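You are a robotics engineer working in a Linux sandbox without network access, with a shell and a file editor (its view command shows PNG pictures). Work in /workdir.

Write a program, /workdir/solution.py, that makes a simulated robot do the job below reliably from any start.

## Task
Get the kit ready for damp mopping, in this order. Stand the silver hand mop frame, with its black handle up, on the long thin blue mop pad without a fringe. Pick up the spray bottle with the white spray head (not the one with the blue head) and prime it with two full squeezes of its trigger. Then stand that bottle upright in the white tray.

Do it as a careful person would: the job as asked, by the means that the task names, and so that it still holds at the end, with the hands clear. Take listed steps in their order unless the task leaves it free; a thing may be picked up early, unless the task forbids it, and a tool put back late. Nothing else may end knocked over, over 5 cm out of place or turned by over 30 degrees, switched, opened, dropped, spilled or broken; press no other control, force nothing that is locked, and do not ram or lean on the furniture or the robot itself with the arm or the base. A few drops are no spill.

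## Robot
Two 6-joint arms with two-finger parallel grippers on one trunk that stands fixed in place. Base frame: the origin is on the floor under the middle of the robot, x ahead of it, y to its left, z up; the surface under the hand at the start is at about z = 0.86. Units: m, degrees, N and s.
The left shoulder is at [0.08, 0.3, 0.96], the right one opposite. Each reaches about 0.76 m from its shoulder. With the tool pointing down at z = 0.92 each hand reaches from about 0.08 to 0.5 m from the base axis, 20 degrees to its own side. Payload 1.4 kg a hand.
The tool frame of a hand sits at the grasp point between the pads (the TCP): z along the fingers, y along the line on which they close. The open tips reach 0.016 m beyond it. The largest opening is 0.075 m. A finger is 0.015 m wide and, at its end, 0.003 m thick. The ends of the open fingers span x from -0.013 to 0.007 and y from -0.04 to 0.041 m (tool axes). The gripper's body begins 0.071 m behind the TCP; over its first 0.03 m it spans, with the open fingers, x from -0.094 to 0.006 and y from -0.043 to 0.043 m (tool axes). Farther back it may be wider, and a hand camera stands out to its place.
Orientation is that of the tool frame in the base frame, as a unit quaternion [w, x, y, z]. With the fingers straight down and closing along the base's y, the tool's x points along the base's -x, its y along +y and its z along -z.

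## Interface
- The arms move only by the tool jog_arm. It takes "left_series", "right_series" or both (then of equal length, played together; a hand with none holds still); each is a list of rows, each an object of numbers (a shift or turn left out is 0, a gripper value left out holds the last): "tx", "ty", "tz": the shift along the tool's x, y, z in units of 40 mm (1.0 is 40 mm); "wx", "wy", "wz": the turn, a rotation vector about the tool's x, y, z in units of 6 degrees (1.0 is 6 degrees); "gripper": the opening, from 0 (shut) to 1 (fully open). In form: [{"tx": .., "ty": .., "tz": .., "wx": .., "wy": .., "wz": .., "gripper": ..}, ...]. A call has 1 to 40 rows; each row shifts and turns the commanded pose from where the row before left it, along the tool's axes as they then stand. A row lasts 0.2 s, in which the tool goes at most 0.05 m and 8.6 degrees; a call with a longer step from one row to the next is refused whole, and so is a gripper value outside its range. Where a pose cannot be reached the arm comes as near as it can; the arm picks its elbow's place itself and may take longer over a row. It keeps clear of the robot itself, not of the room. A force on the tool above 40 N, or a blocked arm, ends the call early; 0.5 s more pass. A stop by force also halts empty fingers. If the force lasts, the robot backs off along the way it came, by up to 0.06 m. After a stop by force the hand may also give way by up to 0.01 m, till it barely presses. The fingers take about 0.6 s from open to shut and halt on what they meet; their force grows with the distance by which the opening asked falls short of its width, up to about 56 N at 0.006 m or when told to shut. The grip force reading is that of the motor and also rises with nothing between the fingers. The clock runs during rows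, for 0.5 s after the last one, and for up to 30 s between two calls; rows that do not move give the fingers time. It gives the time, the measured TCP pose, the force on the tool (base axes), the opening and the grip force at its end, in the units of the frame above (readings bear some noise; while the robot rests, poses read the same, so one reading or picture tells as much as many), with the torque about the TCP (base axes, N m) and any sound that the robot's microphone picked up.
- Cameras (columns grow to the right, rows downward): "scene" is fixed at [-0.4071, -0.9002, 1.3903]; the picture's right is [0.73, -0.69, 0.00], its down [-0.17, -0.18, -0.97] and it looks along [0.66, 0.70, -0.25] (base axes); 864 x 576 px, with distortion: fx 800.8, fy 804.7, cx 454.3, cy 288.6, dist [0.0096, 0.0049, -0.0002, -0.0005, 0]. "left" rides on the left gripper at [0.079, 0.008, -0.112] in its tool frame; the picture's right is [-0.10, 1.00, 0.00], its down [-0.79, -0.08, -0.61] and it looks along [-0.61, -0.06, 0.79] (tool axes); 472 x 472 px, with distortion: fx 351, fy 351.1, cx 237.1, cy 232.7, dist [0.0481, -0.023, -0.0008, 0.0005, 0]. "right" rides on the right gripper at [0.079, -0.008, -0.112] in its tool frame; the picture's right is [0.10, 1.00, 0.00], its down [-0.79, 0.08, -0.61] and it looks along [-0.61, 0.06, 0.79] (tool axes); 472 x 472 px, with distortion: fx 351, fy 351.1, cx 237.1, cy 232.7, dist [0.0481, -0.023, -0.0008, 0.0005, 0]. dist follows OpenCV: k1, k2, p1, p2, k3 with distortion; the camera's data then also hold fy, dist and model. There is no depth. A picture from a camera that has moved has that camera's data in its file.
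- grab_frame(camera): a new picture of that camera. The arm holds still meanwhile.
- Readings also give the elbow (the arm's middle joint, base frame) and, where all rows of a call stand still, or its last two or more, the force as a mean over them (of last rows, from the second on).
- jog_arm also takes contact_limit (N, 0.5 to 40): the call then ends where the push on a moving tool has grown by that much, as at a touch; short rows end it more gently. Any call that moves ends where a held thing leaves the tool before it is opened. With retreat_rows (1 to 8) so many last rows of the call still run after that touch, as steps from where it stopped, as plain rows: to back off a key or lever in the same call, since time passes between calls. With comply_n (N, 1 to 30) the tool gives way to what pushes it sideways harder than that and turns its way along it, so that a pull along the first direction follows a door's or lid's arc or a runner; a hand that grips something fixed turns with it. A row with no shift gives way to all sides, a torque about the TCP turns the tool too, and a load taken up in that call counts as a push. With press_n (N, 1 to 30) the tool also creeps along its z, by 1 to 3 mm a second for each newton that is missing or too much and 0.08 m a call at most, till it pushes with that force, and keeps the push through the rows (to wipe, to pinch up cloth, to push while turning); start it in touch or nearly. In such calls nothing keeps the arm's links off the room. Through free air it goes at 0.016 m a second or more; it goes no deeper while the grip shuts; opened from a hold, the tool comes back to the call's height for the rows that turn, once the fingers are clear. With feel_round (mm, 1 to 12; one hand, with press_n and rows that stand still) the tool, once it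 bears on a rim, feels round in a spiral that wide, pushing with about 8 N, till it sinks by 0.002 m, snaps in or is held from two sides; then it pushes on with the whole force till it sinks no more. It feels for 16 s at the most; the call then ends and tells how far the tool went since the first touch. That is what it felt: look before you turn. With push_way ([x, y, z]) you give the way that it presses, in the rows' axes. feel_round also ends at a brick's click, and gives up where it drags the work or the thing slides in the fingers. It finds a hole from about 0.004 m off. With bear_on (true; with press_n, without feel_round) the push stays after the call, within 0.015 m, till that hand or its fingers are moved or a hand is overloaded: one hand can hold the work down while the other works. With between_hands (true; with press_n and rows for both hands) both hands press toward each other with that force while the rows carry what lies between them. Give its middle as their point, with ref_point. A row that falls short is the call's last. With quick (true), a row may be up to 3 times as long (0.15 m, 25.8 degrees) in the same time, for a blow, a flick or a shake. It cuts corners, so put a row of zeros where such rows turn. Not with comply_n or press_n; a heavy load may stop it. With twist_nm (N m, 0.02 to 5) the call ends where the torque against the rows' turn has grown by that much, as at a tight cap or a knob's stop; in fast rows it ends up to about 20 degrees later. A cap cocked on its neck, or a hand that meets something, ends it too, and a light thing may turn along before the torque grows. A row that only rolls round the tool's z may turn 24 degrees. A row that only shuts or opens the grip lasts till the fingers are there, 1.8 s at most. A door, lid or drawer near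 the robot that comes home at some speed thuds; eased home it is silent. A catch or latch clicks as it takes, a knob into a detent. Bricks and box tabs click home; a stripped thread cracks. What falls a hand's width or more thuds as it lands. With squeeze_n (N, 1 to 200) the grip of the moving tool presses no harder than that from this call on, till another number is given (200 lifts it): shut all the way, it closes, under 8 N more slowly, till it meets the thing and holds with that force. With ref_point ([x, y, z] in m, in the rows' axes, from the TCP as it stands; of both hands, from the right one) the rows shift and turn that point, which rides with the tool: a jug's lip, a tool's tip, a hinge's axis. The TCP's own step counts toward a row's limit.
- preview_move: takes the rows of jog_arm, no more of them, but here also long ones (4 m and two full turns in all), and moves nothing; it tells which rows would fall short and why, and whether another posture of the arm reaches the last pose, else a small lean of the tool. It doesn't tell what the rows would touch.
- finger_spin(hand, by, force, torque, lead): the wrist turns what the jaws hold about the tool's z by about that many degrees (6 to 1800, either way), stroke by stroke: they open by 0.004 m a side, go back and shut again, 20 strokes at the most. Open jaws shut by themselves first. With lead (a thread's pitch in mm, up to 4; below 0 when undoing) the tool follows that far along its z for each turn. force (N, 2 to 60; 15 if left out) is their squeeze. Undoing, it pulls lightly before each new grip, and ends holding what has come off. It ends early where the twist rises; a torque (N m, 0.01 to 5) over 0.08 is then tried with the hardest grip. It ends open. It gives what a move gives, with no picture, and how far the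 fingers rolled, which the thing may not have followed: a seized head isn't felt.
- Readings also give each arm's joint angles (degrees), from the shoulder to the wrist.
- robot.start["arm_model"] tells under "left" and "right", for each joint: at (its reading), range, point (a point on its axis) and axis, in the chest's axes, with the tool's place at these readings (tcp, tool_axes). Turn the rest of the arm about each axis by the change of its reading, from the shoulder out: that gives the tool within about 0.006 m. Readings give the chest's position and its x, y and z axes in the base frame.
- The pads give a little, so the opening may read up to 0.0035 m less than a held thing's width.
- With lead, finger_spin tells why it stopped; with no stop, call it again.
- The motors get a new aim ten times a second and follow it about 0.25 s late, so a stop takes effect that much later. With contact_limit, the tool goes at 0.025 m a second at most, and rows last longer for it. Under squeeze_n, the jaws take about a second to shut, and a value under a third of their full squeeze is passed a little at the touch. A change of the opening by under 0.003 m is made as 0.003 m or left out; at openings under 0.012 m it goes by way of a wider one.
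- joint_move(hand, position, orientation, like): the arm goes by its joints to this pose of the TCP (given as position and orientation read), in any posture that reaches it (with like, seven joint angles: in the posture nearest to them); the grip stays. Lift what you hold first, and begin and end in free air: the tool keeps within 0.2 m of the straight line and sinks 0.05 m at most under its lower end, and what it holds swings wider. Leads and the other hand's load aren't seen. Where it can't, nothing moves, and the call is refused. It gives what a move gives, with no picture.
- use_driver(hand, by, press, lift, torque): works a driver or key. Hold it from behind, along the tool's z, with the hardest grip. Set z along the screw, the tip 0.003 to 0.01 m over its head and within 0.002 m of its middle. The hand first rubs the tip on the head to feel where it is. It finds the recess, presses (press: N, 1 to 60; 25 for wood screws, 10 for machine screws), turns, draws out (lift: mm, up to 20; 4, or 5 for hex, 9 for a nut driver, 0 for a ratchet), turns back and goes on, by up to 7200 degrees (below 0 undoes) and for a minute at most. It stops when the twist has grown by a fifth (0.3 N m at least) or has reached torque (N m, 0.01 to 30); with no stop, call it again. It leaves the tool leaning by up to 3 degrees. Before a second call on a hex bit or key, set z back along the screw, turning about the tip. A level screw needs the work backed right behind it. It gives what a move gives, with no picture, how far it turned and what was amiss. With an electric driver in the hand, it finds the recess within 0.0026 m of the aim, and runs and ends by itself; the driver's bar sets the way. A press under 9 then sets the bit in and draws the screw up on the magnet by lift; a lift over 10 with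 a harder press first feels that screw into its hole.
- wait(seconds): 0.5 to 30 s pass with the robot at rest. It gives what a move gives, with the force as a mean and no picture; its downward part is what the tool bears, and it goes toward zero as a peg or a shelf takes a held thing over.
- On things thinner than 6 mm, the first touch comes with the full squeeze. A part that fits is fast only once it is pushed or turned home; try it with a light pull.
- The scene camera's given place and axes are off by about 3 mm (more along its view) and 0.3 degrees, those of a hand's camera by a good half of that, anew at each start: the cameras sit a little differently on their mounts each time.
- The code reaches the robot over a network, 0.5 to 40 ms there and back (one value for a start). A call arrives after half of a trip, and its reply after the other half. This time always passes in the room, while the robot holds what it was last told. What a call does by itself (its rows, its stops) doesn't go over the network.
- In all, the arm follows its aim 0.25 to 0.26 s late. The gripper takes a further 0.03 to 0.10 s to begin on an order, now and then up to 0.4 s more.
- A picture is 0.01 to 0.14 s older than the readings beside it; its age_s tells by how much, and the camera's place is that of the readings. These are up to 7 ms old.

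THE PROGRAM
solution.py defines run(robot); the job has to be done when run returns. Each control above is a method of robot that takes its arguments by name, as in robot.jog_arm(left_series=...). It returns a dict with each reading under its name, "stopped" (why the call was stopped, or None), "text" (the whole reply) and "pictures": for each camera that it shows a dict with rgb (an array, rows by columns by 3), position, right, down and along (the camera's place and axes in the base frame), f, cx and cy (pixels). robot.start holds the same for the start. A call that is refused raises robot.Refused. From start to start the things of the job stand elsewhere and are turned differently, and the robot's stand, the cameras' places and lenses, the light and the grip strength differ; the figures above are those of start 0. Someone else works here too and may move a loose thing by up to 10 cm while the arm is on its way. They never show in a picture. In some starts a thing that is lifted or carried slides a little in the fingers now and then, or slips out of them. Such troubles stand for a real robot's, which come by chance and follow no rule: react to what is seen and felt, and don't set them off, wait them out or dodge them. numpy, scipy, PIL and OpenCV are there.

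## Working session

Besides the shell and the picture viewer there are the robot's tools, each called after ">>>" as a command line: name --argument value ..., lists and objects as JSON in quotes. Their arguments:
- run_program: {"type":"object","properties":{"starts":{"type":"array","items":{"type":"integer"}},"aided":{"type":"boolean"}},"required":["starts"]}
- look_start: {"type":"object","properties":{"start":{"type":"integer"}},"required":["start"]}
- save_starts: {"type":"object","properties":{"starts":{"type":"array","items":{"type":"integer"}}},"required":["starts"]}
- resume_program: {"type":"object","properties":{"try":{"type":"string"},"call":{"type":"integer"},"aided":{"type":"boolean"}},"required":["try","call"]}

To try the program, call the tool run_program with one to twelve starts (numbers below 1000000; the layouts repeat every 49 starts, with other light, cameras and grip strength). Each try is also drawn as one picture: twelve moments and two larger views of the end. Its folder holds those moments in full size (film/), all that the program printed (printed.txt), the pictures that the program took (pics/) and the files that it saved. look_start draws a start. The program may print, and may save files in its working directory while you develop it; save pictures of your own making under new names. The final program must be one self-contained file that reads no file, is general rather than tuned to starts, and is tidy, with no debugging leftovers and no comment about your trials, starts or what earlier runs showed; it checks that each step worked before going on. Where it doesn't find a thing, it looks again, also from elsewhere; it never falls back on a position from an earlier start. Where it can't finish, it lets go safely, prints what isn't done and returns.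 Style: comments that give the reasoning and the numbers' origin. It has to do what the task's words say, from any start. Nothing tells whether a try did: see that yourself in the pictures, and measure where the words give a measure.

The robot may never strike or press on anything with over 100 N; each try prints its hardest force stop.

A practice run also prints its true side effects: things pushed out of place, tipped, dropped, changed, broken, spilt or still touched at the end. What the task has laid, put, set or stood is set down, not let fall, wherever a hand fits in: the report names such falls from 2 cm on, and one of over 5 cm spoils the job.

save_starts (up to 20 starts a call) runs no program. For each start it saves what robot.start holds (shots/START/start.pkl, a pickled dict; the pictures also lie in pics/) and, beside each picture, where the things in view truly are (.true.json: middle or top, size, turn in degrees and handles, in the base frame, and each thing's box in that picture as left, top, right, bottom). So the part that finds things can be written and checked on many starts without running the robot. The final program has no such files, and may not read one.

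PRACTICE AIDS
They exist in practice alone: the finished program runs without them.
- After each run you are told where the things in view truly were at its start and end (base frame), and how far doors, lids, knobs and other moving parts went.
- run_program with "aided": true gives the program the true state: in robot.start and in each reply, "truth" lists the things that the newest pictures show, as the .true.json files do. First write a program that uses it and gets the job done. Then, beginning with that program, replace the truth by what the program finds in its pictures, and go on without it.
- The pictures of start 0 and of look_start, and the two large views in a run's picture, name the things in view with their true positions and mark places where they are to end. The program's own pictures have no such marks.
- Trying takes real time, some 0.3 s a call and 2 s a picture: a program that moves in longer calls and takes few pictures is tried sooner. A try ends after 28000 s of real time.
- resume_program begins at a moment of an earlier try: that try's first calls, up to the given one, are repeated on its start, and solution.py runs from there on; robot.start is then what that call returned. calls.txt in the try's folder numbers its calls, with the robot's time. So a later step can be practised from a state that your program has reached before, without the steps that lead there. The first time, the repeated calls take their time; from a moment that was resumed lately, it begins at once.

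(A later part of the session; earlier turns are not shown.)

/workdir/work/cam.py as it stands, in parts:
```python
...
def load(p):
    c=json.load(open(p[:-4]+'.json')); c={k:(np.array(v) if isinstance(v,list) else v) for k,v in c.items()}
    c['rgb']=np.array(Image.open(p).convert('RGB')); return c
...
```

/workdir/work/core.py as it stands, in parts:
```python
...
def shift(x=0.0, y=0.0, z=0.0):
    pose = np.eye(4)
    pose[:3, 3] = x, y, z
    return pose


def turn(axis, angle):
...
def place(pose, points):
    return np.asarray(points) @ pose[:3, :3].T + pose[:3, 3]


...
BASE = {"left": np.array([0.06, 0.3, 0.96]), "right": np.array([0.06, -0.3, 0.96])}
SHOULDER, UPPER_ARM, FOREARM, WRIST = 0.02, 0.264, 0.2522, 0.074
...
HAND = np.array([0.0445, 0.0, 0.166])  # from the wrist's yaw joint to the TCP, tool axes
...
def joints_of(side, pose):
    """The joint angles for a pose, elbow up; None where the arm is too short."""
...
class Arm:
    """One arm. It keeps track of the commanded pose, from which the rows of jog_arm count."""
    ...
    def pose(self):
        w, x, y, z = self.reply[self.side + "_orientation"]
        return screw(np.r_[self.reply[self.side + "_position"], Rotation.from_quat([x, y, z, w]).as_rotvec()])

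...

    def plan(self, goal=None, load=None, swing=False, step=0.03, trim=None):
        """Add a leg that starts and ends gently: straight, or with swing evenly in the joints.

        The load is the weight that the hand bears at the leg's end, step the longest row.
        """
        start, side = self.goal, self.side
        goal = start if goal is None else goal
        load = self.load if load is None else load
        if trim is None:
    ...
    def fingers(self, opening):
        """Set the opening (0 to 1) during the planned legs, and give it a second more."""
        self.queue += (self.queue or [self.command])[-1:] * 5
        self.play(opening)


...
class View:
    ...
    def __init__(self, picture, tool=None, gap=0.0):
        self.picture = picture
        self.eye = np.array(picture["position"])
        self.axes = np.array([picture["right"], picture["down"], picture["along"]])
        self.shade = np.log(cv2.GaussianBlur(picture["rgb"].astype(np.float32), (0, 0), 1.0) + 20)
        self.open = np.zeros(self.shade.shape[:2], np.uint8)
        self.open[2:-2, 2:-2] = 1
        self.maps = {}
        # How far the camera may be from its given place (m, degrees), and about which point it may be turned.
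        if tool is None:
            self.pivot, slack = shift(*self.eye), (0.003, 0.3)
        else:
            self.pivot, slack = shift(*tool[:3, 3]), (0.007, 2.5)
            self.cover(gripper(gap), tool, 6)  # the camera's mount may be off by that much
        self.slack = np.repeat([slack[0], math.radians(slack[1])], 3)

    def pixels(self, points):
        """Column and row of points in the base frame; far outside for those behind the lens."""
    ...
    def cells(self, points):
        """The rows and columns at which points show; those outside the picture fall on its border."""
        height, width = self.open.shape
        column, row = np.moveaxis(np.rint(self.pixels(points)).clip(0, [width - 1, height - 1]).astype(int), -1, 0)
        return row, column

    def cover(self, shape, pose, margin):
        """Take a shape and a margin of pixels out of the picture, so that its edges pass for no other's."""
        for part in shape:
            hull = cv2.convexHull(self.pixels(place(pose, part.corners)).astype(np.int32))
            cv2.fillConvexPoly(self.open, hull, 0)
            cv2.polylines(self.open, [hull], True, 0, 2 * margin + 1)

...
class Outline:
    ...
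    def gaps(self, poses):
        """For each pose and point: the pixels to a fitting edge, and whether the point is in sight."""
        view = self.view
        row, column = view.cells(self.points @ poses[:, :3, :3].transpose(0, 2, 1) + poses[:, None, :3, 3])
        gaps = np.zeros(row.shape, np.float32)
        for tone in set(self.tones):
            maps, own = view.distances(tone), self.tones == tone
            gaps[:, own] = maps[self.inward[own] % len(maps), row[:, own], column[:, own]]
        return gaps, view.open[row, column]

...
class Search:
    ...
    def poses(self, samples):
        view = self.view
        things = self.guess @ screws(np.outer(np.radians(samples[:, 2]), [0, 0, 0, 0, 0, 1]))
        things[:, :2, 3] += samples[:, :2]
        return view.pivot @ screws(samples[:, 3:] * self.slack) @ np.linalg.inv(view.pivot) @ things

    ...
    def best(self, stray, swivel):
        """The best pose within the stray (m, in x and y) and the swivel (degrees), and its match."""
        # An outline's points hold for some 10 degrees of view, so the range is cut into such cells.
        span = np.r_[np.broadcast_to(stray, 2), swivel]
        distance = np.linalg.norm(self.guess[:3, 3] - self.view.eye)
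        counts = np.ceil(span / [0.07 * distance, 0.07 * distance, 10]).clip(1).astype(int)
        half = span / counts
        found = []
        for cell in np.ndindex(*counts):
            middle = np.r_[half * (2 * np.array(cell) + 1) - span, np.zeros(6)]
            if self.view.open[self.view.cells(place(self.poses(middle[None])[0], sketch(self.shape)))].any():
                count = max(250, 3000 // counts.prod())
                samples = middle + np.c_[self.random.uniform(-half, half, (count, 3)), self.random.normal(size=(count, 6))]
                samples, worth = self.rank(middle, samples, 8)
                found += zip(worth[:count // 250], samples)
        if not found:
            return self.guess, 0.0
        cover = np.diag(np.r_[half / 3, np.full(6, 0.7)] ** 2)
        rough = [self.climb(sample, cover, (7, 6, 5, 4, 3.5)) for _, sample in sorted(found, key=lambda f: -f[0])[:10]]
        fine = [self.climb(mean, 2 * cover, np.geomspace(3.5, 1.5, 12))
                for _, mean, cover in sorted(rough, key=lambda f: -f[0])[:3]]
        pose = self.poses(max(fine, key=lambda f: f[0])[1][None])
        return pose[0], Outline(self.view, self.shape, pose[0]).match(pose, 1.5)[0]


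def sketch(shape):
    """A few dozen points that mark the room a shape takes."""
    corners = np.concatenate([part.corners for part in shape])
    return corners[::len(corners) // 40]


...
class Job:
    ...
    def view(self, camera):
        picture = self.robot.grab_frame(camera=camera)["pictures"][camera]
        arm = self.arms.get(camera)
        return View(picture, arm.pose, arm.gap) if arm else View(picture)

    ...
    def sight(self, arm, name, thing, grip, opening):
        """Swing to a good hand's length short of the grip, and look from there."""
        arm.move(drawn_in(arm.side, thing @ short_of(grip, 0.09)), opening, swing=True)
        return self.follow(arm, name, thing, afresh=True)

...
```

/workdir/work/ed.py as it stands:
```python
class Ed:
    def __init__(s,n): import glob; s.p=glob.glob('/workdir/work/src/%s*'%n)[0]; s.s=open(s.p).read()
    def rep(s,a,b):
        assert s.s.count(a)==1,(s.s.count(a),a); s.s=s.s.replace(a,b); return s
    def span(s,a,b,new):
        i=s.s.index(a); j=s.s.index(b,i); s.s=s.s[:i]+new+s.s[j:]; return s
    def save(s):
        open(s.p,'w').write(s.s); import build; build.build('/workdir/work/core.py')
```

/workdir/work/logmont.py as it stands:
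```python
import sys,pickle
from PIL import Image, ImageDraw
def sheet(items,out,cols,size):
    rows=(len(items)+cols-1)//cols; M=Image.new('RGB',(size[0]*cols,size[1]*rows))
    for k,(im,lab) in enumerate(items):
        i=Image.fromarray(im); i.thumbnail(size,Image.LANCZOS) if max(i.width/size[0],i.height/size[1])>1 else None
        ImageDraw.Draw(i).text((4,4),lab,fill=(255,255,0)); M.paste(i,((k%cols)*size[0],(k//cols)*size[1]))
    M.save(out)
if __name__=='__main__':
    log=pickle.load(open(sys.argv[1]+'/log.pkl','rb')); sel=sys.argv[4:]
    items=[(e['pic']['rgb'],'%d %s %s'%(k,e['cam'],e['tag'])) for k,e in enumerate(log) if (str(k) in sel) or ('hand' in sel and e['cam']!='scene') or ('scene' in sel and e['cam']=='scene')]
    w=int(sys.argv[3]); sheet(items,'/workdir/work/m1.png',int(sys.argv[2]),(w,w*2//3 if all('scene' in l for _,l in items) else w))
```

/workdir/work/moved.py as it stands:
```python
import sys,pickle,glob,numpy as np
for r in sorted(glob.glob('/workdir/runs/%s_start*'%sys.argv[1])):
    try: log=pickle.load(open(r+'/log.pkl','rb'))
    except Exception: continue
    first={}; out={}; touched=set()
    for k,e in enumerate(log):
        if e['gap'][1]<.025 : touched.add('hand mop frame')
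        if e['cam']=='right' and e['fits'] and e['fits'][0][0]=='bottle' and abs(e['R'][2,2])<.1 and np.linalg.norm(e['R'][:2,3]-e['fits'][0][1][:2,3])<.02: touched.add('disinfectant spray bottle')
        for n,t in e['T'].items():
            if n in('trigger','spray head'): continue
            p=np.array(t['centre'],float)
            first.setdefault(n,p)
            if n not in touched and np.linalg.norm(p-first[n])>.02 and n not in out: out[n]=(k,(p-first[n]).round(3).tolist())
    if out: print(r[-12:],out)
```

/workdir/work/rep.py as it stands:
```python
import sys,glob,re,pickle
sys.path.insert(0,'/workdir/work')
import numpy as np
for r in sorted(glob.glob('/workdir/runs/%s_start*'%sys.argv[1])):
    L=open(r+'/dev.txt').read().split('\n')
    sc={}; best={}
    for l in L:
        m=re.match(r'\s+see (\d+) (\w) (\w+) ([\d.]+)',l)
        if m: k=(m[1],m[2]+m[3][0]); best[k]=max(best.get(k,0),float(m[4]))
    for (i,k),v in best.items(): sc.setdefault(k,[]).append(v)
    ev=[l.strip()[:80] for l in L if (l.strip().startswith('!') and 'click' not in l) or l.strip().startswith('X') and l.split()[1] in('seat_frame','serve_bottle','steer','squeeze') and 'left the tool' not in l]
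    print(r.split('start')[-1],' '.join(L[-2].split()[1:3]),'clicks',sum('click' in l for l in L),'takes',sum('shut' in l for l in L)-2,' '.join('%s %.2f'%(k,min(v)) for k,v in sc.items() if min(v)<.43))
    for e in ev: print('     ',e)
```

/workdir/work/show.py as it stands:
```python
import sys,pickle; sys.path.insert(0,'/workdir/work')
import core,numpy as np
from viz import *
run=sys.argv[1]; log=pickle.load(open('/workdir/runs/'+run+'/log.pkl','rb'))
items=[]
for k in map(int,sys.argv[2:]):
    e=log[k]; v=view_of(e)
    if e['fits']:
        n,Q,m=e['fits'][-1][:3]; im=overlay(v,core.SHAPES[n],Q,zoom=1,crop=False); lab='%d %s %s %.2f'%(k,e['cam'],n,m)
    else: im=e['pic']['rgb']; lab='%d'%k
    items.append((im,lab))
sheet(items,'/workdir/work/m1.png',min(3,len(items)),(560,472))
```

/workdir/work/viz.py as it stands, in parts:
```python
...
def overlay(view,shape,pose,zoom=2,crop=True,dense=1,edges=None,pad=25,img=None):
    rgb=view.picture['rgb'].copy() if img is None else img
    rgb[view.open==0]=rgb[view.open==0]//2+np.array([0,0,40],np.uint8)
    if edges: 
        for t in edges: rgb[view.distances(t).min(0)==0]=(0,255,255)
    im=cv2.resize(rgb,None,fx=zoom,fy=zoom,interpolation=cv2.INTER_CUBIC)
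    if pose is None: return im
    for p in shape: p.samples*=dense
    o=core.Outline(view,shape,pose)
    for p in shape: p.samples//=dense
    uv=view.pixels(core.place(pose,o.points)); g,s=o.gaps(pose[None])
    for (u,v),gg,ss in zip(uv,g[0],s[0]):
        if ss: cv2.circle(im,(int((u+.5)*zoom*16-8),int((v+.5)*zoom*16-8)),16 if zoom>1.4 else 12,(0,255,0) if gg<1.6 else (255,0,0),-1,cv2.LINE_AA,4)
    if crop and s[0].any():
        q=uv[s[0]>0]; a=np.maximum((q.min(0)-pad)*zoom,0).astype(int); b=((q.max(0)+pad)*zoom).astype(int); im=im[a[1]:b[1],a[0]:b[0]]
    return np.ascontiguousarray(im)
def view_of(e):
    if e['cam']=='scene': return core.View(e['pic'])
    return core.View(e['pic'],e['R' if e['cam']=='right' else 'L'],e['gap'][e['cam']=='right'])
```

>>> run_program --starts '[32,33,34,35,36,37,38,39,40,41,42,43]' --aided true

```text
start 32: the program ran to its end; ended at 254 s after 135 calls; force stops 0; side effects: none; picture: runs/023_start32/film.png
truly, at the start (base frame, m): hand mop frame middle [0.447, -0.329, 0.902], turned -87.0 degrees; damp mop pad middle [0.6, -0.36, 0.865], its own corners [[0.539, -0.161, 0.865], [0.526, -0.554, 0.865], [0.661, -0.559, 0.865], [0.674, -0.166, 0.865]], 100% lying open; disinfectant spray bottle middle [0.55, -0.04, 0.975], turned -90.0 degrees; trigger middle [0.55, -0.003, 1.094], turned to -0.0 degrees (shut 0.0, open 20.0); soaking tray middle [0.521, 0.257, 0.895], turned 0.0 degrees; glove drawer middle [0.54, -0.607, 0.719], slid to 0.0 (shut 0.0, open 0.4); pad drawer middle [0.54, 0.507, 0.719], slid to 0.0 (shut 0.0, open 0.4); high absorbency mop pad middle [0.75, 0.22, 0.871], its own corners [[0.673, 0.417, 0.871], [0.687, 0.018, 0.871], [0.827, 0.023, 0.871], [0.813, 0.422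, 0.871]], 100% lying open; brush drawer middle [0.54, -0.05, 0.719], slid to 0.0 (shut 0.0, open 0.4)
truly, at the end (base frame, m): hand mop frame middle [0.608, -0.356, 0.912], turned -93.0 degrees; damp mop pad middle [0.599, -0.361, 0.865], its own corners [[0.537, -0.162, 0.865], [0.525, -0.556, 0.865], [0.66, -0.56, 0.865], [0.672, -0.166, 0.865]], 100% lying open; disinfectant spray bottle middle [0.539, 0.285, 0.979], turned 164.0 degrees; trigger middle [0.574, 0.275, 1.098], turned to -0.0 degrees (shut 0.0, open 20.0); soaking tray middle [0.521, 0.257, 0.895], turned 0.0 degrees; spray head middle [0.549, 0.282, 1.015], turned 164.0 degrees
truly, parts that move: trigger turns from 0 (shut) to 20 (open) degrees: -0 at the start, -0 to 20 on the way, -0 at the end; glove drawer slides from 0 (shut) to 400 (open) mm: 0 at the start, 0 to 0 on the way, 0 at the end; pad drawer slides from 0 (shut) to 400 (open) mm: 0 at the start, 0 to 0 on the way, 0 at the end; brush drawer slides from 0 (shut) to 400 (open) mm: 0 at the start, 0 to 0 on the way, 0 at the end; trigger turns from 0 (shut) to 20 (open) degrees: -0 at the start, -0 to -0 on the way, -0 at the end; trigger turns from 0 (shut) to 20 (open) degrees: -0 at the start, -0 to -0 on the way, -0 at the end
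Done: the frame stands on the pad, and the primed bottle in the tray.

start 33: the program ran to its end; ended at 264 s after 135 calls; force stops 0; side effects: none; picture: runs/023_start33/film.png
truly, at the start (base frame, m): hand mop frame middle [0.418, -0.442, 0.902], turned -89.0 degrees; damp mop pad middle [0.6, -0.36, 0.865], its own corners [[0.539, -0.161, 0.865], [0.526, -0.554, 0.865], [0.661, -0.559, 0.865], [0.674, -0.166, 0.865]], 100% lying open; disinfectant spray bottle middle [0.55, -0.04, 0.975], turned -90.0 degrees; trigger middle [0.55, -0.003, 1.094], turned to -0.0 degrees (shut 0.0, open 20.0); soaking tray middle [0.434, 0.227, 0.895], turned 178.0 degrees; pad drawer middle [0.54, 0.507, 0.719], slid to 0.0 (shut 0.0, open 0.4); glove drawer middle [0.54, -0.607, 0.719], slid to 0.0 (shut 0.0, open 0.4); high absorbency mop pad middle [0.75, 0.22, 0.871], its own corners [[0.673, 0.417, 0.871], [0.687, 0.018, 0.871], [0.827, 0.023, 0.871], [0.813, 0.422, 0.871]], 100% lying open; brush drawer middle [0.54, -0.05, 0.719], slid to 0.0 (shut 0.0, open 0.4); spray head middle [0.55, -0.029, 1.011], turned -90.0 degrees
truly, at the end (base frame, m): hand mop frame middle [0.601, -0.347, 0.912], turned -92.0 degrees; damp mop pad middle [0.595, -0.356, 0.865], its own corners [[0.535, -0.156, 0.865], [0.52, -0.55, 0.865], [0.655, -0.555, 0.865], [0.67, -0.161, 0.865]], 100% lying open; disinfectant spray bottle middle [0.437, 0.243, 0.979], turned 166.0 degrees; trigger middle [0.473, 0.234, 1.098], turned to -0.0 degrees (shut 0.0, open 20.0); soaking tray middle [0.434, 0.227, 0.895], turned 178.0 degrees; spray head middle [0.448, 0.24, 1.015], turned 166.0 degrees
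truly, parts that move: trigger turns from 0 (shut) to 20 (open) degrees: -0 at the start, -0 to 20 on the way, -0 at the end; pad drawer slides from 0 (shut) to 400 (open) mm: 0 at the start, 0 to 0 on the way, 0 at the end; glove drawer slides from 0 (shut) to 400 (open) mm: 0 at the start, 0 to 0 on the way, 0 at the end; brush drawer slides from 0 (shut) to 400 (open) mm: 0 at the start, 0 to 0 on the way, 0 at the end; trigger turns from 0 (shut) to 20 (open) degrees: -0 at the start, -0 to -0 on the way, -0 at the end; trigger turns from 0 (shut) to 20 (open) degrees: -0 at the start, -0 to -0 on the way, -0 at the end
Done: the frame stands on the pad, and the primed bottle in the tray.

start 34: the program ran to its end; ended at 180 s after 99 calls; force stops 0; side effects: none; picture: runs/023_start34/film.png
truly, at the start (base frame, m): hand mop frame middle [0.418, -0.243, 0.902], turned -103.0 degrees; damp mop pad middle [0.6, -0.26, 0.865], its own corners [[0.539, -0.061, 0.865], [0.526, -0.454, 0.865], [0.661, -0.459, 0.865], [0.674, -0.066, 0.865]], 100% lying open; disinfectant spray bottle middle [0.55, 0.06, 0.975], turned -90.0 degrees; trigger middle [0.55, 0.097, 1.094], turned to -0.0 degrees (shut 0.0, open 20.0); soaking tray middle [0.487, 0.354, 0.895], turned 13.0 degrees; high absorbency mop pad middle [0.75, 0.32, 0.871], its own corners [[0.673, 0.517, 0.871], [0.687, 0.118, 0.871], [0.827, 0.123, 0.871], [0.813, 0.522, 0.871]], 100% lying open; brush drawer middle [0.54, 0.05, 0.719], slid to 0.0 (shut 0.0, open 0.4); spray head middle [0.55, 0.071, 1.011], turned -90.0 degrees; glove drawer middle [0.54, -0.507, 0.719], slid to 0.0 (shut 0.0, open 0.4)
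truly, at the end (base frame, m): hand mop frame middle [0.603, -0.265, 0.912], turned -91.0 degrees; damp mop pad middle [0.6, -0.261, 0.865], its own corners [[0.539, -0.061, 0.865], [0.526, -0.455, 0.865], [0.661, -0.46, 0.865], [0.674, -0.066, 0.865]], 100% lying open; disinfectant spray bottle middle [0.492, 0.355, 0.979], turned 165.0 degrees; trigger middle [0.528, 0.345, 1.098], turned to -0.0 degrees (shut 0.0, open 20.0); soaking tray middle [0.487, 0.354, 0.895], turned 13.0 degrees; spray head middle [0.503, 0.352, 1.015], turned 165.0 degrees
truly, parts that move: trigger turns from 0 (shut) to 20 (open) degrees: -0 at the start, -0 to 20 on the way, -0 at the end; brush drawer slides from 0 (shut) to 400 (open) mm: 0 at the start, 0 to 0 on the way, 0 at the end; glove drawer slides from 0 (shut) to 400 (open) mm: 0 at the start, 0 to 0 on the way, 0 at the end
Done: the frame stands on the pad, and the primed bottle in the tray.

start 35: the program ran to its end; ended at 180 s after 97 calls; force stops 0; side effects: none; picture: runs/023_start35/film.png
truly, at the start (base frame, m): hand mop frame middle [0.44, -0.26, 0.902], turned -90.0 degrees; damp mop pad middle [0.6, -0.26, 0.865], its own corners [[0.539, -0.061, 0.865], [0.526, -0.454, 0.865], [0.661, -0.459, 0.865], [0.674, -0.066, 0.865]], 100% lying open; disinfectant spray bottle middle [0.55, 0.06, 0.975], turned -90.0 degrees; trigger middle [0.55, 0.097, 1.094], turned to -0.0 degrees (shut 0.0, open 20.0); soaking tray middle [0.489, 0.387, 0.895], turned -178.0 degrees; high absorbency mop pad middle [0.75, 0.32, 0.871], its own corners [[0.673, 0.517, 0.871], [0.687, 0.118, 0.871], [0.827, 0.123, 0.871], [0.813, 0.522, 0.871]], 100% lying open; glove drawer middle [0.54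, -0.507, 0.719], slid to 0.0 (shut 0.0, open 0.4); spray head middle [0.55, 0.071, 1.011], turned -90.0 degrees; sponge middle [0.76, -0.55, 0.876]
truly, at the end (base frame, m): hand mop frame middle [0.61, -0.268, 0.912], turned -93.0 degrees; damp mop pad middle [0.6, -0.26, 0.865], its own corners [[0.539, -0.061, 0.865], [0.525, -0.454, 0.865], [0.66, -0.459, 0.865], [0.674, -0.065, 0.865]], 100% lying open; disinfectant spray bottle middle [0.489, 0.378, 0.979], turned 166.0 degrees; trigger middle [0.525, 0.369, 1.098], turned to -0.0 degrees (shut 0.0, open 20.0); soaking tray middle [0.489, 0.387, 0.895], turned -178.0 degrees; spray head middle [0.5, 0.376, 1.015], turned 166.0 degrees
truly, parts that move: trigger turns from 0 (shut) to 20 (open) degrees: -0 at the start, -0 to 20 on the way, -0 at the end; glove drawer slides from 0 (shut) to 400 (open) mm: 0 at the start, 0 to 0 on the way, 0 at the end; brush drawer slides from 0 (shut) to 400 (open) mm: 0 at the start, 0 to 0 on the way, 0 at the end
Done: the frame stands on the pad, and the primed bottle in the tray.

start 36: the program ran to its end; ended at 166 s after 93 calls; force stops 0; side effects: none; picture: runs/023_start36/film.png
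truly, at the start (base frame, m): hand mop frame middle [0.48, -0.328, 0.902], turned 90.0 degrees; damp mop pad middle [0.65, -0.31, 0.865], its own corners [[0.589, -0.111, 0.865], [0.576, -0.504, 0.865], [0.711, -0.509, 0.865], [0.724, -0.116, 0.865]], 100% lying open; disinfectant spray bottle middle [0.6, 0.01, 0.975], turned -90.0 degrees; trigger middle [0.6, 0.047, 1.094], turned to -0.0 degrees (shut 0.0, open 20.0); soaking tray middle [0.531, 0.295, 0.895], turned -1.0 degrees; pad drawer middle [0.59, 0.557, 0.719], slid to 0.0 (shut 0.0, open 0.4); glove drawer middle [0.59, -0.557, 0.719], slid to 0.0 (shut 0.0, open 0.4); brush drawer middle [0.59, 0.0, 0.719], slid to 0.0 (shut 0.0, open 0.4)
truly, at the end (base frame, m): hand mop frame middle [0.648, -0.312, 0.912], turned 86.0 degrees; damp mop pad middle [0.651, -0.31, 0.865], its own corners [[0.59, -0.111, 0.865], [0.576, -0.505, 0.865], [0.711, -0.51, 0.865], [0.725, -0.116, 0.865]], 100% lying open; disinfectant spray bottle middle [0.531, 0.298, 0.979], turned -166.0 degrees; trigger middle [0.567, 0.307, 1.098], turned to -0.0 degrees (shut 0.0, open 20.0); soaking tray middle [0.531, 0.295, 0.895], turned -2.0 degrees; spray head middle [0.542, 0.301, 1.015], turned -166.0 degrees
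truly, parts that move: trigger turns from 0 (shut) to 20 (open) degrees: -0 at the start, -0 to 20 on the way, -0 at the end; pad drawer slides from 0 (shut) to 400 (open) mm: 0 at the start, 0 to 0 on the way, 0 at the end; glove drawer slides from 0 (shut) to 400 (open) mm: 0 at the start, 0 to 0 on the way, 0 at the end; brush drawer slides from 0 (shut) to 400 (open) mm: 0 at the start, 0 to 0 on the way, 0 at the end
Done: the frame stands on the pad, and the primed bottle in the tray.

start 37: the program ran to its end; ended at 173 s after 97 calls; force stops 0; side effects: none; picture: runs/023_start37/film.png
truly, at the start (base frame, m): hand mop frame middle [0.447, -0.295, 0.902], turned 98.0 degrees; damp mop pad middle [0.65, -0.31, 0.865], its own corners [[0.589, -0.111, 0.865], [0.576, -0.504, 0.865], [0.711, -0.509, 0.865], [0.724, -0.116, 0.865]], 100% lying open; disinfectant spray bottle middle [0.6, 0.01, 0.975], turned -90.0 degrees; trigger middle [0.6, 0.047, 1.094], turned to -0.0 degrees (shut 0.0, open 20.0); soaking tray middle [0.57, 0.365, 0.895], turned 2.0 degrees; glove drawer middle [0.59, -0.557, 0.719], slid to 0.0 (shut 0.0, open 0.4); pad drawer middle [0.59, 0.557, 0.719], slid to 0.0 (shut 0.0, open 0.4); brush drawer middle [0.59, 0.0, 0.719], slid to 0.0 (shut 0.0, open 0.4)
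truly, at the end (base frame, m): hand mop frame middle [0.644, -0.304, 0.912], turned 89.0 degrees; damp mop pad middle [0.651, -0.31, 0.865], its own corners [[0.59, -0.111, 0.865], [0.576, -0.504, 0.865], [0.711, -0.509, 0.865], [0.725, -0.115, 0.865]], 100% lying open; disinfectant spray bottle middle [0.541, 0.38, 0.979], turned -171.0 degrees; trigger middle [0.577, 0.386, 1.098], turned to -0.0 degrees (shut 0.0, open 20.0); soaking tray middle [0.57, 0.365, 0.895], turned 2.0 degrees; spray head middle [0.552, 0.381, 1.015], turned -171.0 degrees
truly, parts that move: trigger turns from 0 (shut) to 20 (open) degrees: -0 at the start, -0 to 20 on the way, -0 at the end; glove drawer slides from 0 (shut) to 400 (open) mm: 0 at the start, 0 to 0 on the way, 0 at the end; pad drawer slides from 0 (shut) to 400 (open) mm: 0 at the start, 0 to 0 on the way, 0 at the end; brush drawer slides from 0 (shut) to 400 (open) mm: 0 at the start, 0 to 0 on the way, 0 at the end
Done: the frame stands on the pad, and the primed bottle in the tray.

start 38: the program ran to its end; ended at 169 s after 92 calls; force stops 0; side effects: none; picture: runs/023_start38/film.png
truly, at the start (base frame, m): hand mop frame middle [0.432, -0.337, 0.902], turned 101.0 degrees; damp mop pad middle [0.6, -0.31, 0.865], its own corners [[0.539, -0.111, 0.865], [0.526, -0.504, 0.865], [0.661, -0.509, 0.865], [0.674, -0.116, 0.865]], 100% lying open; disinfectant spray bottle middle [0.55, 0.01, 0.975], turned -90.0 degrees; trigger middle [0.55, 0.047, 1.094], turned to -0.0 degrees (shut 0.0, open 20.0); soaking tray middle [0.469, 0.307, 0.895], turned -10.0 degrees; glove drawer middle [0.54, -0.557, 0.719], slid to 0.0 (shut 0.0, open 0.4); pad drawer middle [0.54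, 0.557, 0.719], slid to 0.0 (shut 0.0, open 0.4); high absorbency mop pad middle [0.75, 0.27, 0.871], its own corners [[0.673, 0.467, 0.871], [0.687, 0.068, 0.871], [0.827, 0.073, 0.871], [0.813, 0.472, 0.871]], 100% lying open; brush drawer middle [0.54, 0.0, 0.719], slid to 0.0 (shut 0.0, open 0.4); spray head middle [0.55, 0.021, 1.011], turned -90.0 degrees
truly, at the end (base frame, m): hand mop frame middle [0.602, -0.316, 0.912], turned 90.0 degrees; damp mop pad middle [0.6, -0.31, 0.865], its own corners [[0.54, -0.111, 0.865], [0.526, -0.504, 0.865], [0.661, -0.509, 0.865], [0.675, -0.116, 0.865]], 100% lying open; disinfectant spray bottle middle [0.46, 0.298, 0.979], turned 166.0 degrees; trigger middle [0.496, 0.289, 1.098], turned to -0.0 degrees (shut 0.0, open 20.0); soaking tray middle [0.469, 0.307, 0.895], turned -10.0 degrees; spray head middle [0.47, 0.295, 1.015], turned 166.0 degrees
truly, parts that move: trigger turns from 0 (shut) to 20 (open) degrees: -0 at the start, -0 to 20 on the way, -0 at the end; glove drawer slides from 0 (shut) to 400 (open) mm: 0 at the start, 0 to 0 on the way, 0 at the end; pad drawer slides from 0 (shut) to 400 (open) mm: 0 at the start, 0 to 0 on the way, 0 at the end; brush drawer slides from 0 (shut) to 400 (open) mm: 0 at the start, 0 to 0 on the way, 0 at the end; trigger turns from 0 (shut) to 20 (open) degrees: -0 at the start, -0 to -0 on the way, -0 at the end; trigger turns from 0 (shut) to 20 (open) degrees: -0 at the start, -0 to -0 on the way, -0 at the end
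Done: the frame stands on the pad, and the primed bottle in the tray.

start 39: the program ran to its end; ended at 213 s after 120 calls; force stops 0; side effects: none; picture: runs/023_start39/film.png
truly, at the start (base frame, m): hand mop frame middle [0.438, -0.32, 0.902], turned -94.0 degrees; damp mop pad middle [0.6, -0.26, 0.865], its own corners [[0.539, -0.061, 0.865], [0.526, -0.454, 0.865], [0.661, -0.459, 0.865], [0.674, -0.066, 0.865]], 100% lying open; disinfectant spray bottle middle [0.55, 0.06, 0.975], turned -90.0 degrees; trigger middle [0.55, 0.097, 1.094], turned to -0.0 degrees (shut 0.0, open 20.0); soaking tray middle [0.481, 0.337, 0.895], turned -177.0 degrees; glove drawer middle [0.54, -0.507, 0.719], slid to 0.0 (shut 0.0, open 0.4); high absorbency mop pad middle [0.75, 0.32, 0.871], its own corners [[0.673, 0.517, 0.871], [0.687, 0.118, 0.871], [0.827, 0.123, 0.871], [0.813, 0.522, 0.871]], 100% lying open; spray head middle [0.55, 0.071, 1.011], turned -90.0 degrees; sponge middle [0.76, -0.55, 0.876]
truly, at the end (base frame, m): hand mop frame middle [0.601, -0.253, 0.912], turned -92.0 degrees; damp mop pad middle [0.597, -0.26, 0.865], its own corners [[0.536, -0.061, 0.865], [0.524, -0.455, 0.865], [0.659, -0.459, 0.865], [0.671, -0.065, 0.865]], 100% lying open; disinfectant spray bottle middle [0.484, 0.331, 0.979], turned 164.0 degrees; trigger middle [0.52, 0.321, 1.098], turned to -0.0 degrees (shut 0.0, open 20.0); soaking tray middle [0.481, 0.337, 0.895], turned -177.0 degrees; spray head middle [0.495, 0.328, 1.015], turned 164.0 degrees
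truly, parts that move: trigger turns from 0 (shut) to 20 (open) degrees: -0 at the start, -0 to 20 on the way, -0 at the end; glove drawer slides from 0 (shut) to 400 (open) mm: 0 at the start, 0 to 0 on the way, 0 at the end
Done: the frame stands on the pad, and the primed bottle in the tray.

start 40: the program ran to its end; ended at 209 s after 121 calls; force stops 0; side effects: none; picture: runs/023_start40/film.png
truly, at the start (base frame, m): hand mop frame middle [0.415, -0.372, 0.902], turned -104.0 degrees; damp mop pad middle [0.6, -0.26, 0.865], its own corners [[0.539, -0.061, 0.865], [0.526, -0.454, 0.865], [0.661, -0.459, 0.865], [0.674, -0.066, 0.865]], 100% lying open; disinfectant spray bottle middle [0.55, 0.06, 0.975], turned -90.0 degrees; trigger middle [0.55, 0.097, 1.094], turned to -0.0 degrees (shut 0.0, open 20.0); soaking tray middle [0.497, 0.406, 0.895], turned -15.0 degrees; glove drawer middle [0.54, -0.507, 0.719], slid to 0.0 (shut 0.0, open 0.4)
truly, at the end (base frame, m): hand mop frame middle [0.599, -0.258, 0.912], turned -91.0 degrees; damp mop pad middle [0.601, -0.262, 0.865], its own corners [[0.542, -0.062, 0.865], [0.525, -0.456, 0.865], [0.66, -0.461, 0.865], [0.677, -0.068, 0.865]], 100% lying open; disinfectant spray bottle middle [0.506, 0.394, 0.979], turned 166.0 degrees; trigger middle [0.542, 0.385, 1.098], turned to -0.0 degrees (shut 0.0, open 20.0); soaking tray middle [0.497, 0.406, 0.895], turned -15.0 degrees; spray head middle [0.517, 0.392, 1.015], turned 166.0 degrees
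truly, parts that move: trigger turns from 0 (shut) to 20 (open) degrees: -0 at the start, -0 to 20 on the way, -0 at the end; glove drawer slides from 0 (shut) to 400 (open) mm: 0 at the start, 0 to 0 on the way, 0 at the end; brush drawer slides from 0 (shut) to 400 (open) mm: 0 at the start, 0 to 0 on the way, 0 at the end
Done: the frame stands on the pad, and the primed bottle in the tray.

start 41: the program ran to its end; ended at 227 s after 136 calls; force stops 0; side effects: none; picture: runs/023_start41/film.png
truly, at the start (base frame, m): hand mop frame middle [0.391, -0.424, 0.902], turned -95.0 degrees; damp mop pad middle [0.6, -0.36, 0.865], its own corners [[0.539, -0.161, 0.865], [0.526, -0.554, 0.865], [0.661, -0.559, 0.865], [0.674, -0.166, 0.865]], 100% lying open; disinfectant spray bottle middle [0.55, -0.04, 0.975], turned -90.0 degrees; trigger middle [0.55, -0.003, 1.094], turned to -0.0 degrees (shut 0.0, open 20.0); soaking tray middle [0.449, 0.32, 0.895], turned 2.0 degrees; pad drawer middle [0.54, 0.507, 0.719], slid to 0.0 (shut 0.0, open 0.4); brush drawer middle [0.54, -0.05, 0.719], slid to 0.0 (shut 0.0, open 0.4); spray head middle [0.55, -0.029, 1.011], turned -90.0 degrees; high absorbency mop pad middle [0.75, 0.22, 0.871], its own corners [[0.673, 0.417, 0.871], [0.687, 0.018, 0.871], [0.827, 0.023, 0.871], [0.813, 0.422, 0.871]], 100% lying open; sponge middle [0.76, -0.65, 0.876]
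truly, at the end (base frame, m): hand mop frame middle [0.598, -0.352, 0.912], turned -90.0 degrees; damp mop pad middle [0.598, -0.358, 0.865], its own corners [[0.536, -0.159, 0.865], [0.524, -0.553, 0.865], [0.659, -0.557, 0.865], [0.671, -0.163, 0.865]], 100% lying open; disinfectant spray bottle middle [0.443, 0.322, 0.979], turned 164.0 degrees; trigger middle [0.479, 0.312, 1.098], turned to -0.0 degrees (shut 0.0, open 20.0); soaking tray middle [0.449, 0.32, 0.895], turned 2.0 degrees; spray head middle [0.454, 0.319, 1.015], turned 164.0 degrees
truly, parts that move: trigger turns from 0 (shut) to 20 (open) degrees: -0 at the start, -0 to 20 on the way, -0 at the end; pad drawer slides from 0 (shut) to 400 (open) mm: 0 at the start, 0 to 0 on the way, 0 at the end; brush drawer slides from 0 (shut) to 400 (open) mm: 0 at the start, 0 to 0 on the way, 0 at the end; glove drawer slides from 0 (shut) to 400 (open) mm: 0 at the start, 0 to 0 on the way, 0 at the end
Done: the frame stands on the pad, and the primed bottle in the tray.

start 42: the program ran to its end; ended at 169 s after 89 calls; force stops 0; side effects: none; picture: runs/023_start42/film.png
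truly, at the start (base frame, m): hand mop frame middle [0.413, -0.182, 0.902], turned 83.0 degrees; damp mop pad middle [0.6, -0.26, 0.865], its own corners [[0.539, -0.061, 0.865], [0.526, -0.454, 0.865], [0.661, -0.459, 0.865], [0.674, -0.066, 0.865]], 100% lying open; disinfectant spray bottle middle [0.55, 0.06, 0.975], turned -90.0 degrees; trigger middle [0.55, 0.097, 1.094], turned to -0.0 degrees (shut 0.0, open 20.0); soaking tray middle [0.463, 0.471, 0.895], turned -169.0 degrees; brush drawer middle [0.54, 0.05, 0.719], slid to 0.0 (shut 0.0, open 0.4); high absorbency mop pad middle [0.75, 0.32, 0.871], its own corners [[0.673, 0.517, 0.871], [0.687, 0.118, 0.871], [0.827, 0.123, 0.871], [0.813, 0.522, 0.871]], 100% lying open; spray head middle [0.55, 0.071, 1.011], turned -90.0 degrees; sponge middle [0.76, -0.55, 0.876]; pad drawer middle [0.54, 0.607, 0.719], slid to 0.0 (shut 0.0, open 0.4)
truly, at the end (base frame, m): hand mop frame middle [0.596, -0.245, 0.912], turned 87.0 degrees; damp mop pad middle [0.601, -0.26, 0.865], its own corners [[0.54, -0.061, 0.865], [0.526, -0.454, 0.865], [0.661, -0.459, 0.865], [0.675, -0.065, 0.865]], 100% lying open; disinfectant spray bottle middle [0.46, 0.479, 0.979], turned -179.0 degrees; trigger middle [0.497, 0.479, 1.098], turned to -0.0 degrees (shut 0.0, open 20.0); soaking tray middle [0.463, 0.471, 0.895], turned -169.0 degrees; spray head middle [0.471, 0.479, 1.015], turned -179.0 degrees
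truly, parts that move: trigger turns from 0 (shut) to 20 (open) degrees: -0 at the start, -0 to 20 on the way, -0 at the end; brush drawer slides from 0 (shut) to 400 (open) mm: 0 at the start, 0 to 0 on the way, 0 at the end; pad drawer slides from 0 (shut) to 400 (open) mm: 0 at the start, 0 to 0 on the way, 0 at the end; glove drawer slides from 0 (shut) to 400 (open) mm: 0 at the start, 0 to 0 on the way, 0 at the end
Done: the frame stands on the pad, and the primed bottle in the tray.

start 43: the program ran to its end; ended at 211 s after 123 calls; force stops 0; side effects: none; picture: runs/023_start43/film.png
truly, at the start (base frame, m): hand mop frame middle [0.457, -0.36, 0.902], turned 91.0 degrees; damp mop pad middle [0.65, -0.31, 0.865], its own corners [[0.589, -0.111, 0.865], [0.576, -0.504, 0.865], [0.711, -0.509, 0.865], [0.724, -0.116, 0.865]], 100% lying open; disinfectant spray bottle middle [0.6, 0.01, 0.975], turned -90.0 degrees; trigger middle [0.6, 0.047, 1.094], turned to -0.0 degrees (shut 0.0, open 20.0); soaking tray middle [0.55, 0.28, 0.895], turned 0.0 degrees; glove drawer middle [0.59, -0.557, 0.719], slid to 0.0 (shut 0.0, open 0.4); pad drawer middle [0.59, 0.557, 0.719], slid to 0.0 (shut 0.0, open 0.4); brush drawer middle [0.59, 0.0, 0.719], slid to 0.0 (shut 0.0, open 0.4)
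truly, at the end (base frame, m): hand mop frame middle [0.655, -0.306, 0.912], turned 91.0 degrees; damp mop pad middle [0.649, -0.312, 0.865], its own corners [[0.586, -0.113, 0.865], [0.576, -0.507, 0.865], [0.711, -0.51, 0.865], [0.721, -0.117, 0.865]], 100% lying open; disinfectant spray bottle middle [0.545, 0.296, 0.979], turned 151.0 degrees; trigger middle [0.577, 0.278, 1.098], turned to -0.0 degrees (shut 0.0, open 20.0); soaking tray middle [0.55, 0.28, 0.895], turned 0.0 degrees; spray head middle [0.555, 0.291, 1.015], turned 151.0 degrees
truly, parts that move: trigger turns from 0 (shut) to 20 (open) degrees: -0 at the start, -0 to 20 on the way, -0 at the end; glove drawer slides from 0 (shut) to 400 (open) mm: 0 at the start, 0 to 0 on the way, 0 at the end; pad drawer slides from 0 (shut) to 400 (open) mm: 0 at the start, 0 to 0 on the way, 0 at the end; brush drawer slides from 0 (shut) to 400 (open) mm: 0 at the start, 0 to 0 on the way, 0 at the end
Looking again, since stopped in row 13 (right hand): the held thing left the tool; the commanded pose is now the measured one
Done: the frame stands on the pad, and the primed bottle in the tray.
```

```bash
cd /workdir; python3 work/rep.py 023;  python3 work/moved.py 023
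```

```text
32 calls 135 clicks 2 takes 4 rf 0.40 st 0.24
33 calls 135 clicks 2 takes 4 sb 0.31 st 0.25 lt 0.36 rt 0.38
34 calls 99 clicks 2 takes 3 sf 0.31
35 calls 97 clicks 2 takes 3 sf 0.37 rf 0.37 rb 0.41
36 calls 93 clicks 2 takes 3 rf 0.42
37 calls 97 clicks 2 takes 3 
38 calls 92 clicks 2 takes 3 sf 0.41 rf 0.42
39 calls 120 clicks 2 takes 4 sf 0.32
40 calls 121 clicks 2 takes 4 rf 0.38
41 calls 136 clicks 2 takes 4 sf 0.42 rf 0.41
42 calls 89 clicks 2 takes 3 
43 calls 123 clicks 2 takes 4 rf 0.42
      ! 18 stopped in row 13 (right hand): the held thing left the tool; the commanded
/023_start41 {'disinfectant spray bottle': (27, [-0.043, 0.04, 0.004])}
/023_start43 {'hand mop frame': (6, [0.006, 0.054, 0.0])}
```

```bash
cd /workdir; grep "tray" runs/023_start3[23]/dev.txt | cut -c14-110; grep "see.* s bottle" runs/023_start33/dev.txt | tail -5
```

```text
t32/dev.txt:      TRUE tray [0.521 0.257 0.86 ] hd 0 lean 0
t32/dev.txt:    see 17 s tray 0.35 [0.543 0.248 0.862] hd 90 lean 0
t32/dev.txt:    see 18 l tray 0.54 [0.535 0.27  0.881] hd 87 lean 6
t32/dev.txt:stand_in_tray call 112 t 189.2
t32/dev.txt:    see 35 s tray 0.24 [-20.3  21.8   3.4] hd 42 lean 0
t32/dev.txt:    see 35 s tray 0.19 [ 0.8   -0.019  0.861] hd 98 lean 0
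t32/dev.txt:    see 36 r tray 0.42 [-29.  -15.6 -12.4] hd 92 lean 2
t32/dev.txt:    see 36 r tray 0.46 [0.52  0.689 0.877] hd 62 lean 4
t32/dev.txt:    see 37 s tray 0.20 [-145.7  136.6   -0. ] hd 86 lean 0
t32/dev.txt:    see 37 s tray 0.36 [0.539 0.262 0.863] hd 88 lean 0
t32/dev.txt:    see 38 s tray 0.33 [  9.3 -11.   -0.9] hd 90 lean 0
t32/dev.txt:    see 38 s tray 0.33 [0.546 0.25  0.86 ] hd 89 lean 0
t32/dev.txt:    see 39 r tray 0.47 [-26.1  -0.  -18.3] hd 92 lean 2
t32/dev.txt:    see 40 s tray 0.35 [22.7 -3.1  4.1] hd 88 lean 0
t32/dev.txt:    see 40 s tray 0.26 [0.793 0.217 0.856] hd 86 lean 0
t32/dev.txt:    see 41 l tray 0.43 [21.7  8.4 21. ] hd 86 lean 6
t32/dev.txt:    see 41 l tray 0.43 [0.535 0.27  0.881] hd 86 lean 6
t33/dev.txt:      TRUE tray [0.434 0.227 0.86 ] hd 178 lean 0
t33/dev.txt:    see 17 s tray 0.25 [0.751 0.279 0.859] hd -2 lean 0
t33/dev.txt:    see 18 l tray 0.36 [0.808 0.248 0.879] hd 89 lean 2
t33/dev.txt:    see 19 r tray 0.54 [0.447 0.246 0.887] hd 89 lean 3
t33/dev.txt:stand_in_tray call 112 t 203.3
t33/dev.txt:    see 35 s tray 0.26 [-16.3 -18.9   3.7] hd 89 lean 0
t33/dev.txt:    see 35 s tray 0.23 [0.711 0.005 0.857] hd 39 lean 0
t33/dev.txt:    see 36 r tray 0.44 [ 3.2  3.7 24.7] hd 88 lean 4
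t33/dev.txt:    see 36 r tray 0.41 [0.578 0.662 0.879] hd 77 lean 5
t33/dev.txt:    see 37 s tray 0.35 [-13.6 -16.7   0.7] hd 90 lean 0
t33/dev.txt:    see 37 s tray 0.26 [0.755 0.259 0.862] hd 2 lean 0
t33/dev.txt:    see 38 r tray 0.38 [-2.4 -2.3 26.3] hd 88 lean 4
t33/dev.txt:    see 38 r tray 0.27 [0.784 0.357 0.826] hd 83 lean 3
t33/dev.txt:    see 39 s tray 0.36 [ -8. -12.  -1.] hd 90 lean 0
t33/dev.txt:    see 39 s tray 0.29 [0.753 0.262 0.863] hd 3 lean 0
t33/dev.txt:    see 40 l tray 0.42 [  0.7 -27.7  15.2] hd 89 lean 3
t33/dev.txt:    see 40 l tray 0.29 [0.843 0.412 0.87 ] hd 87 lean 1
    see 20 s bottle 0.54 [1.  0.8 7.6] hd 85 lean 0
    see 41 s bottle 0.31 [26.8 46.1 -2.4] hd -13 lean 0
    see 41 s bottle 0.31 [-3.2 -3.9 -1.5] hd -13 lean 0
    see 41 s bottle 0.24 [0.319 0.631 0.862] hd 87 lean 0
    see 41 s bottle 0.28 [-1.8 -3.   6.2] hd 32 lean 0
```

```bash
cd /workdir; python3 work/show.py 023_start32 17 35 36; cp work/m1.png work/m2.png; python3 work/show.py 023_start33 17 18 41; python3 -c "
from PIL import Image
a=Image.open('work/m2.png');b=Image.open('work/m1.png');M=Image.new('RGB',(a.width,a.height*2));M.paste(a,(0,0));M.paste(b,(0,a.height));M.save('work/m1.png')"
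```

```text
(no output)
```

View /workdir/work/m1.png

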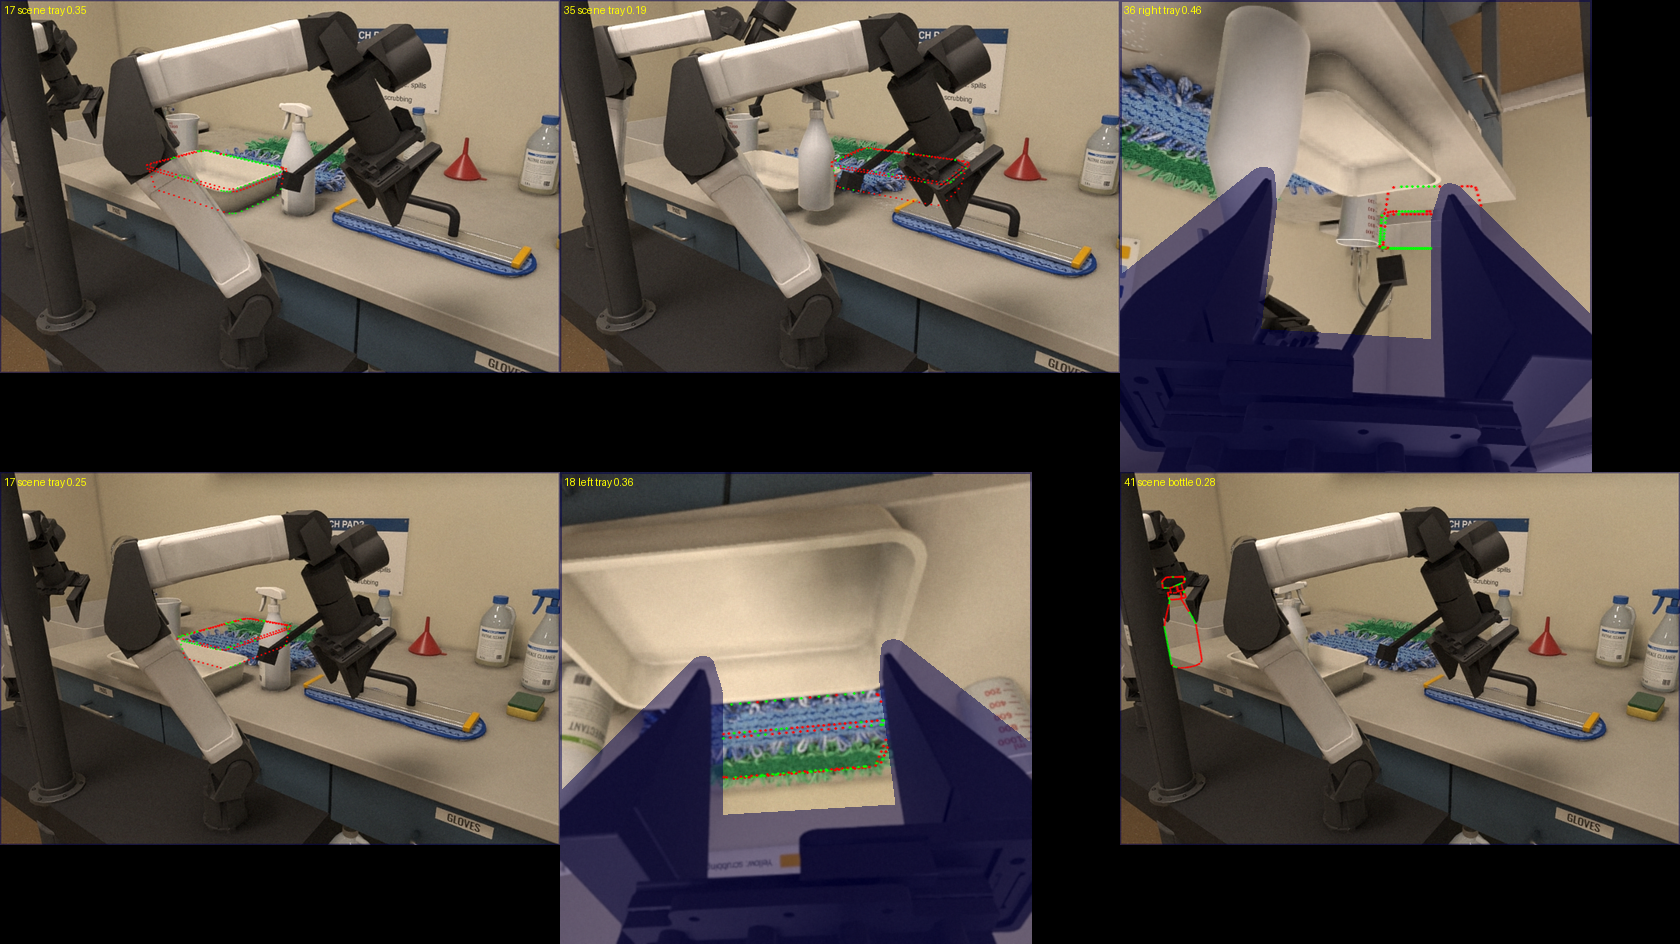

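```bash
cd /workdir/work; python3 - <<'E'
from ed import Ed
e=Ed('10')
e.rep('''    def plan(self, goal=None''','''    def skeleton(self):
        """The corners of a line through the arm, from its foot to the fingers."""
        hand = place(self.pose, [-HAND * (1, 1, 1.4), -HAND * (1, 1, 0.5), (0, 0, -0.03)])
        return [BASE[self.side], self.reply[self.side + "_elbow"], *hand]

    def plan(self, goal=None''').save()
e=Ed('30')
e.rep('''        self.open = np.zeros(self.shade.shape[:2], np.uint8)
        self.open[2:-2, 2:-2] = 1
''','''        self.sight = np.zeros(self.shade.shape[:2], np.float32)  # how far each pixel sees
        self.sight[2:-2, 2:-2] = np.inf
''')
e.rep("height, width = self.open.shape","height, width = self.sight.shape")
e.rep('''    def cover(self''','''    def depths(self, points):
        return (points - self.eye) @ self.axes[2]

    def shows(self, points):
        return self.depths(points) < self.sight[self.cells(points)]

    def obstruct(self, corners, radius):
        """Take note of a thick line through the corners, which hides what lies behind it."""
        balls = np.concatenate([np.linspace(a, b, 12) for a, b in zip(corners, corners[1:])])
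        for pixel, depth in sorted(zip(self.pixels(balls).astype(int).tolist(), self.depths(balls)), key=lambda b: -b[1]):
            if depth > radius:
                disc = cv2.circle(np.zeros(self.sight.shape, np.uint8), pixel, int(self.picture["f"] * radius / depth), 1, -1)
                np.minimum(self.sight, depth, out=self.sight, where=disc > 0)

    def cover(self''')
e.rep('''            cv2.fillConvexPoly(self.open, hull, 0)
            cv2.polylines(self.open,''','''            cv2.fillConvexPoly(self.sight, hull, 0)
            cv2.polylines(self.sight,''')
e.rep('''        row, column = view.cells(self.points @ poses[:, :3, :3].transpose(0, 2, 1) + poses[:, None, :3, 3])
''','''        points = self.points @ poses[:, :3, :3].transpose(0, 2, 1) + poses[:, None, :3, 3]
        row, column = view.cells(points)
''')
e.rep("return gaps, view.open[row, column]","return gaps, view.depths(points) < view.sight[row, column]")
e.rep("if self.view.open[self.view.cells(place(self.poses(middle[None])[0], sketch(self.shape)))].any():","if self.view.shows(place(self.poses(middle[None])[0], sketch(self.shape))).any():")
e.s=e.s.replace("sorted(zip(self.pixels(balls).astype(int).tolist(), self.depths(balls)), key=lambda b: -b[1])","zip(self.pixels(balls).astype(int).tolist(), self.depths(balls))")
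e.save()
E
sed -i 's/rgb\[view.open==0\]=rgb\[view.open==0\]/rgb[view.sight<9]=rgb[view.sight<9]/' viz.py
cat >> viz.py <<'E'
def arm_of(side,pose):
    from core import joints_of,BASE,turn,shift,place,SHOULDER,UPPER_ARM
    from scipy.spatial.transform import Rotation
    j=joints_of(side,pose); s=np.radians(j[1]); q=Rotation.from_matrix(pose[:3,:3]).as_quat()
    class R: start={side+'_position':pose[:3,3],side+'_orientation':q[[3,0,1,2]],side+'_elbow':place(shift(*BASE[side])@turn('z',j[0]),(SHOULDER+UPPER_ARM*np.sin(s),0,UPPER_ARM*np.cos(s)))}
    return core.Arm(R,side)
def full_view(e,name):
    from fitshape import tp
    v=view_of(e)
    for side,k in(('left','L'),('right','R')):
        if side!=e['cam']: v.obstruct(arm_of(side,e[k]).skeleton(),.05)
    if name!='bottle' and not e.get('early'):
        v.obstruct(core.place(tp(e,'bottle'),[(0,0,.03),(0,0,.2)]),.055)
    return v
E
cat > t8.py <<'E'
import sys,pickle; sys.path.insert(0,'/workdir/work')
from viz import *
items=[]
for r,ks in (('023_start32',(17,35,36)),('023_start33',(18,)),('020_start1',(7,)),('019_start21',(53,))):
    log=pickle.load(open('/workdir/runs/'+r+'/log.pkl','rb'))
    for k in ks: items.append((overlay(full_view(log[k],'tray'),None,None,zoom=1),r))
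sheet(items,'/workdir/work/m1.png',3,(500,380))
E
python3 t8.py
```

```text
(no output)
```

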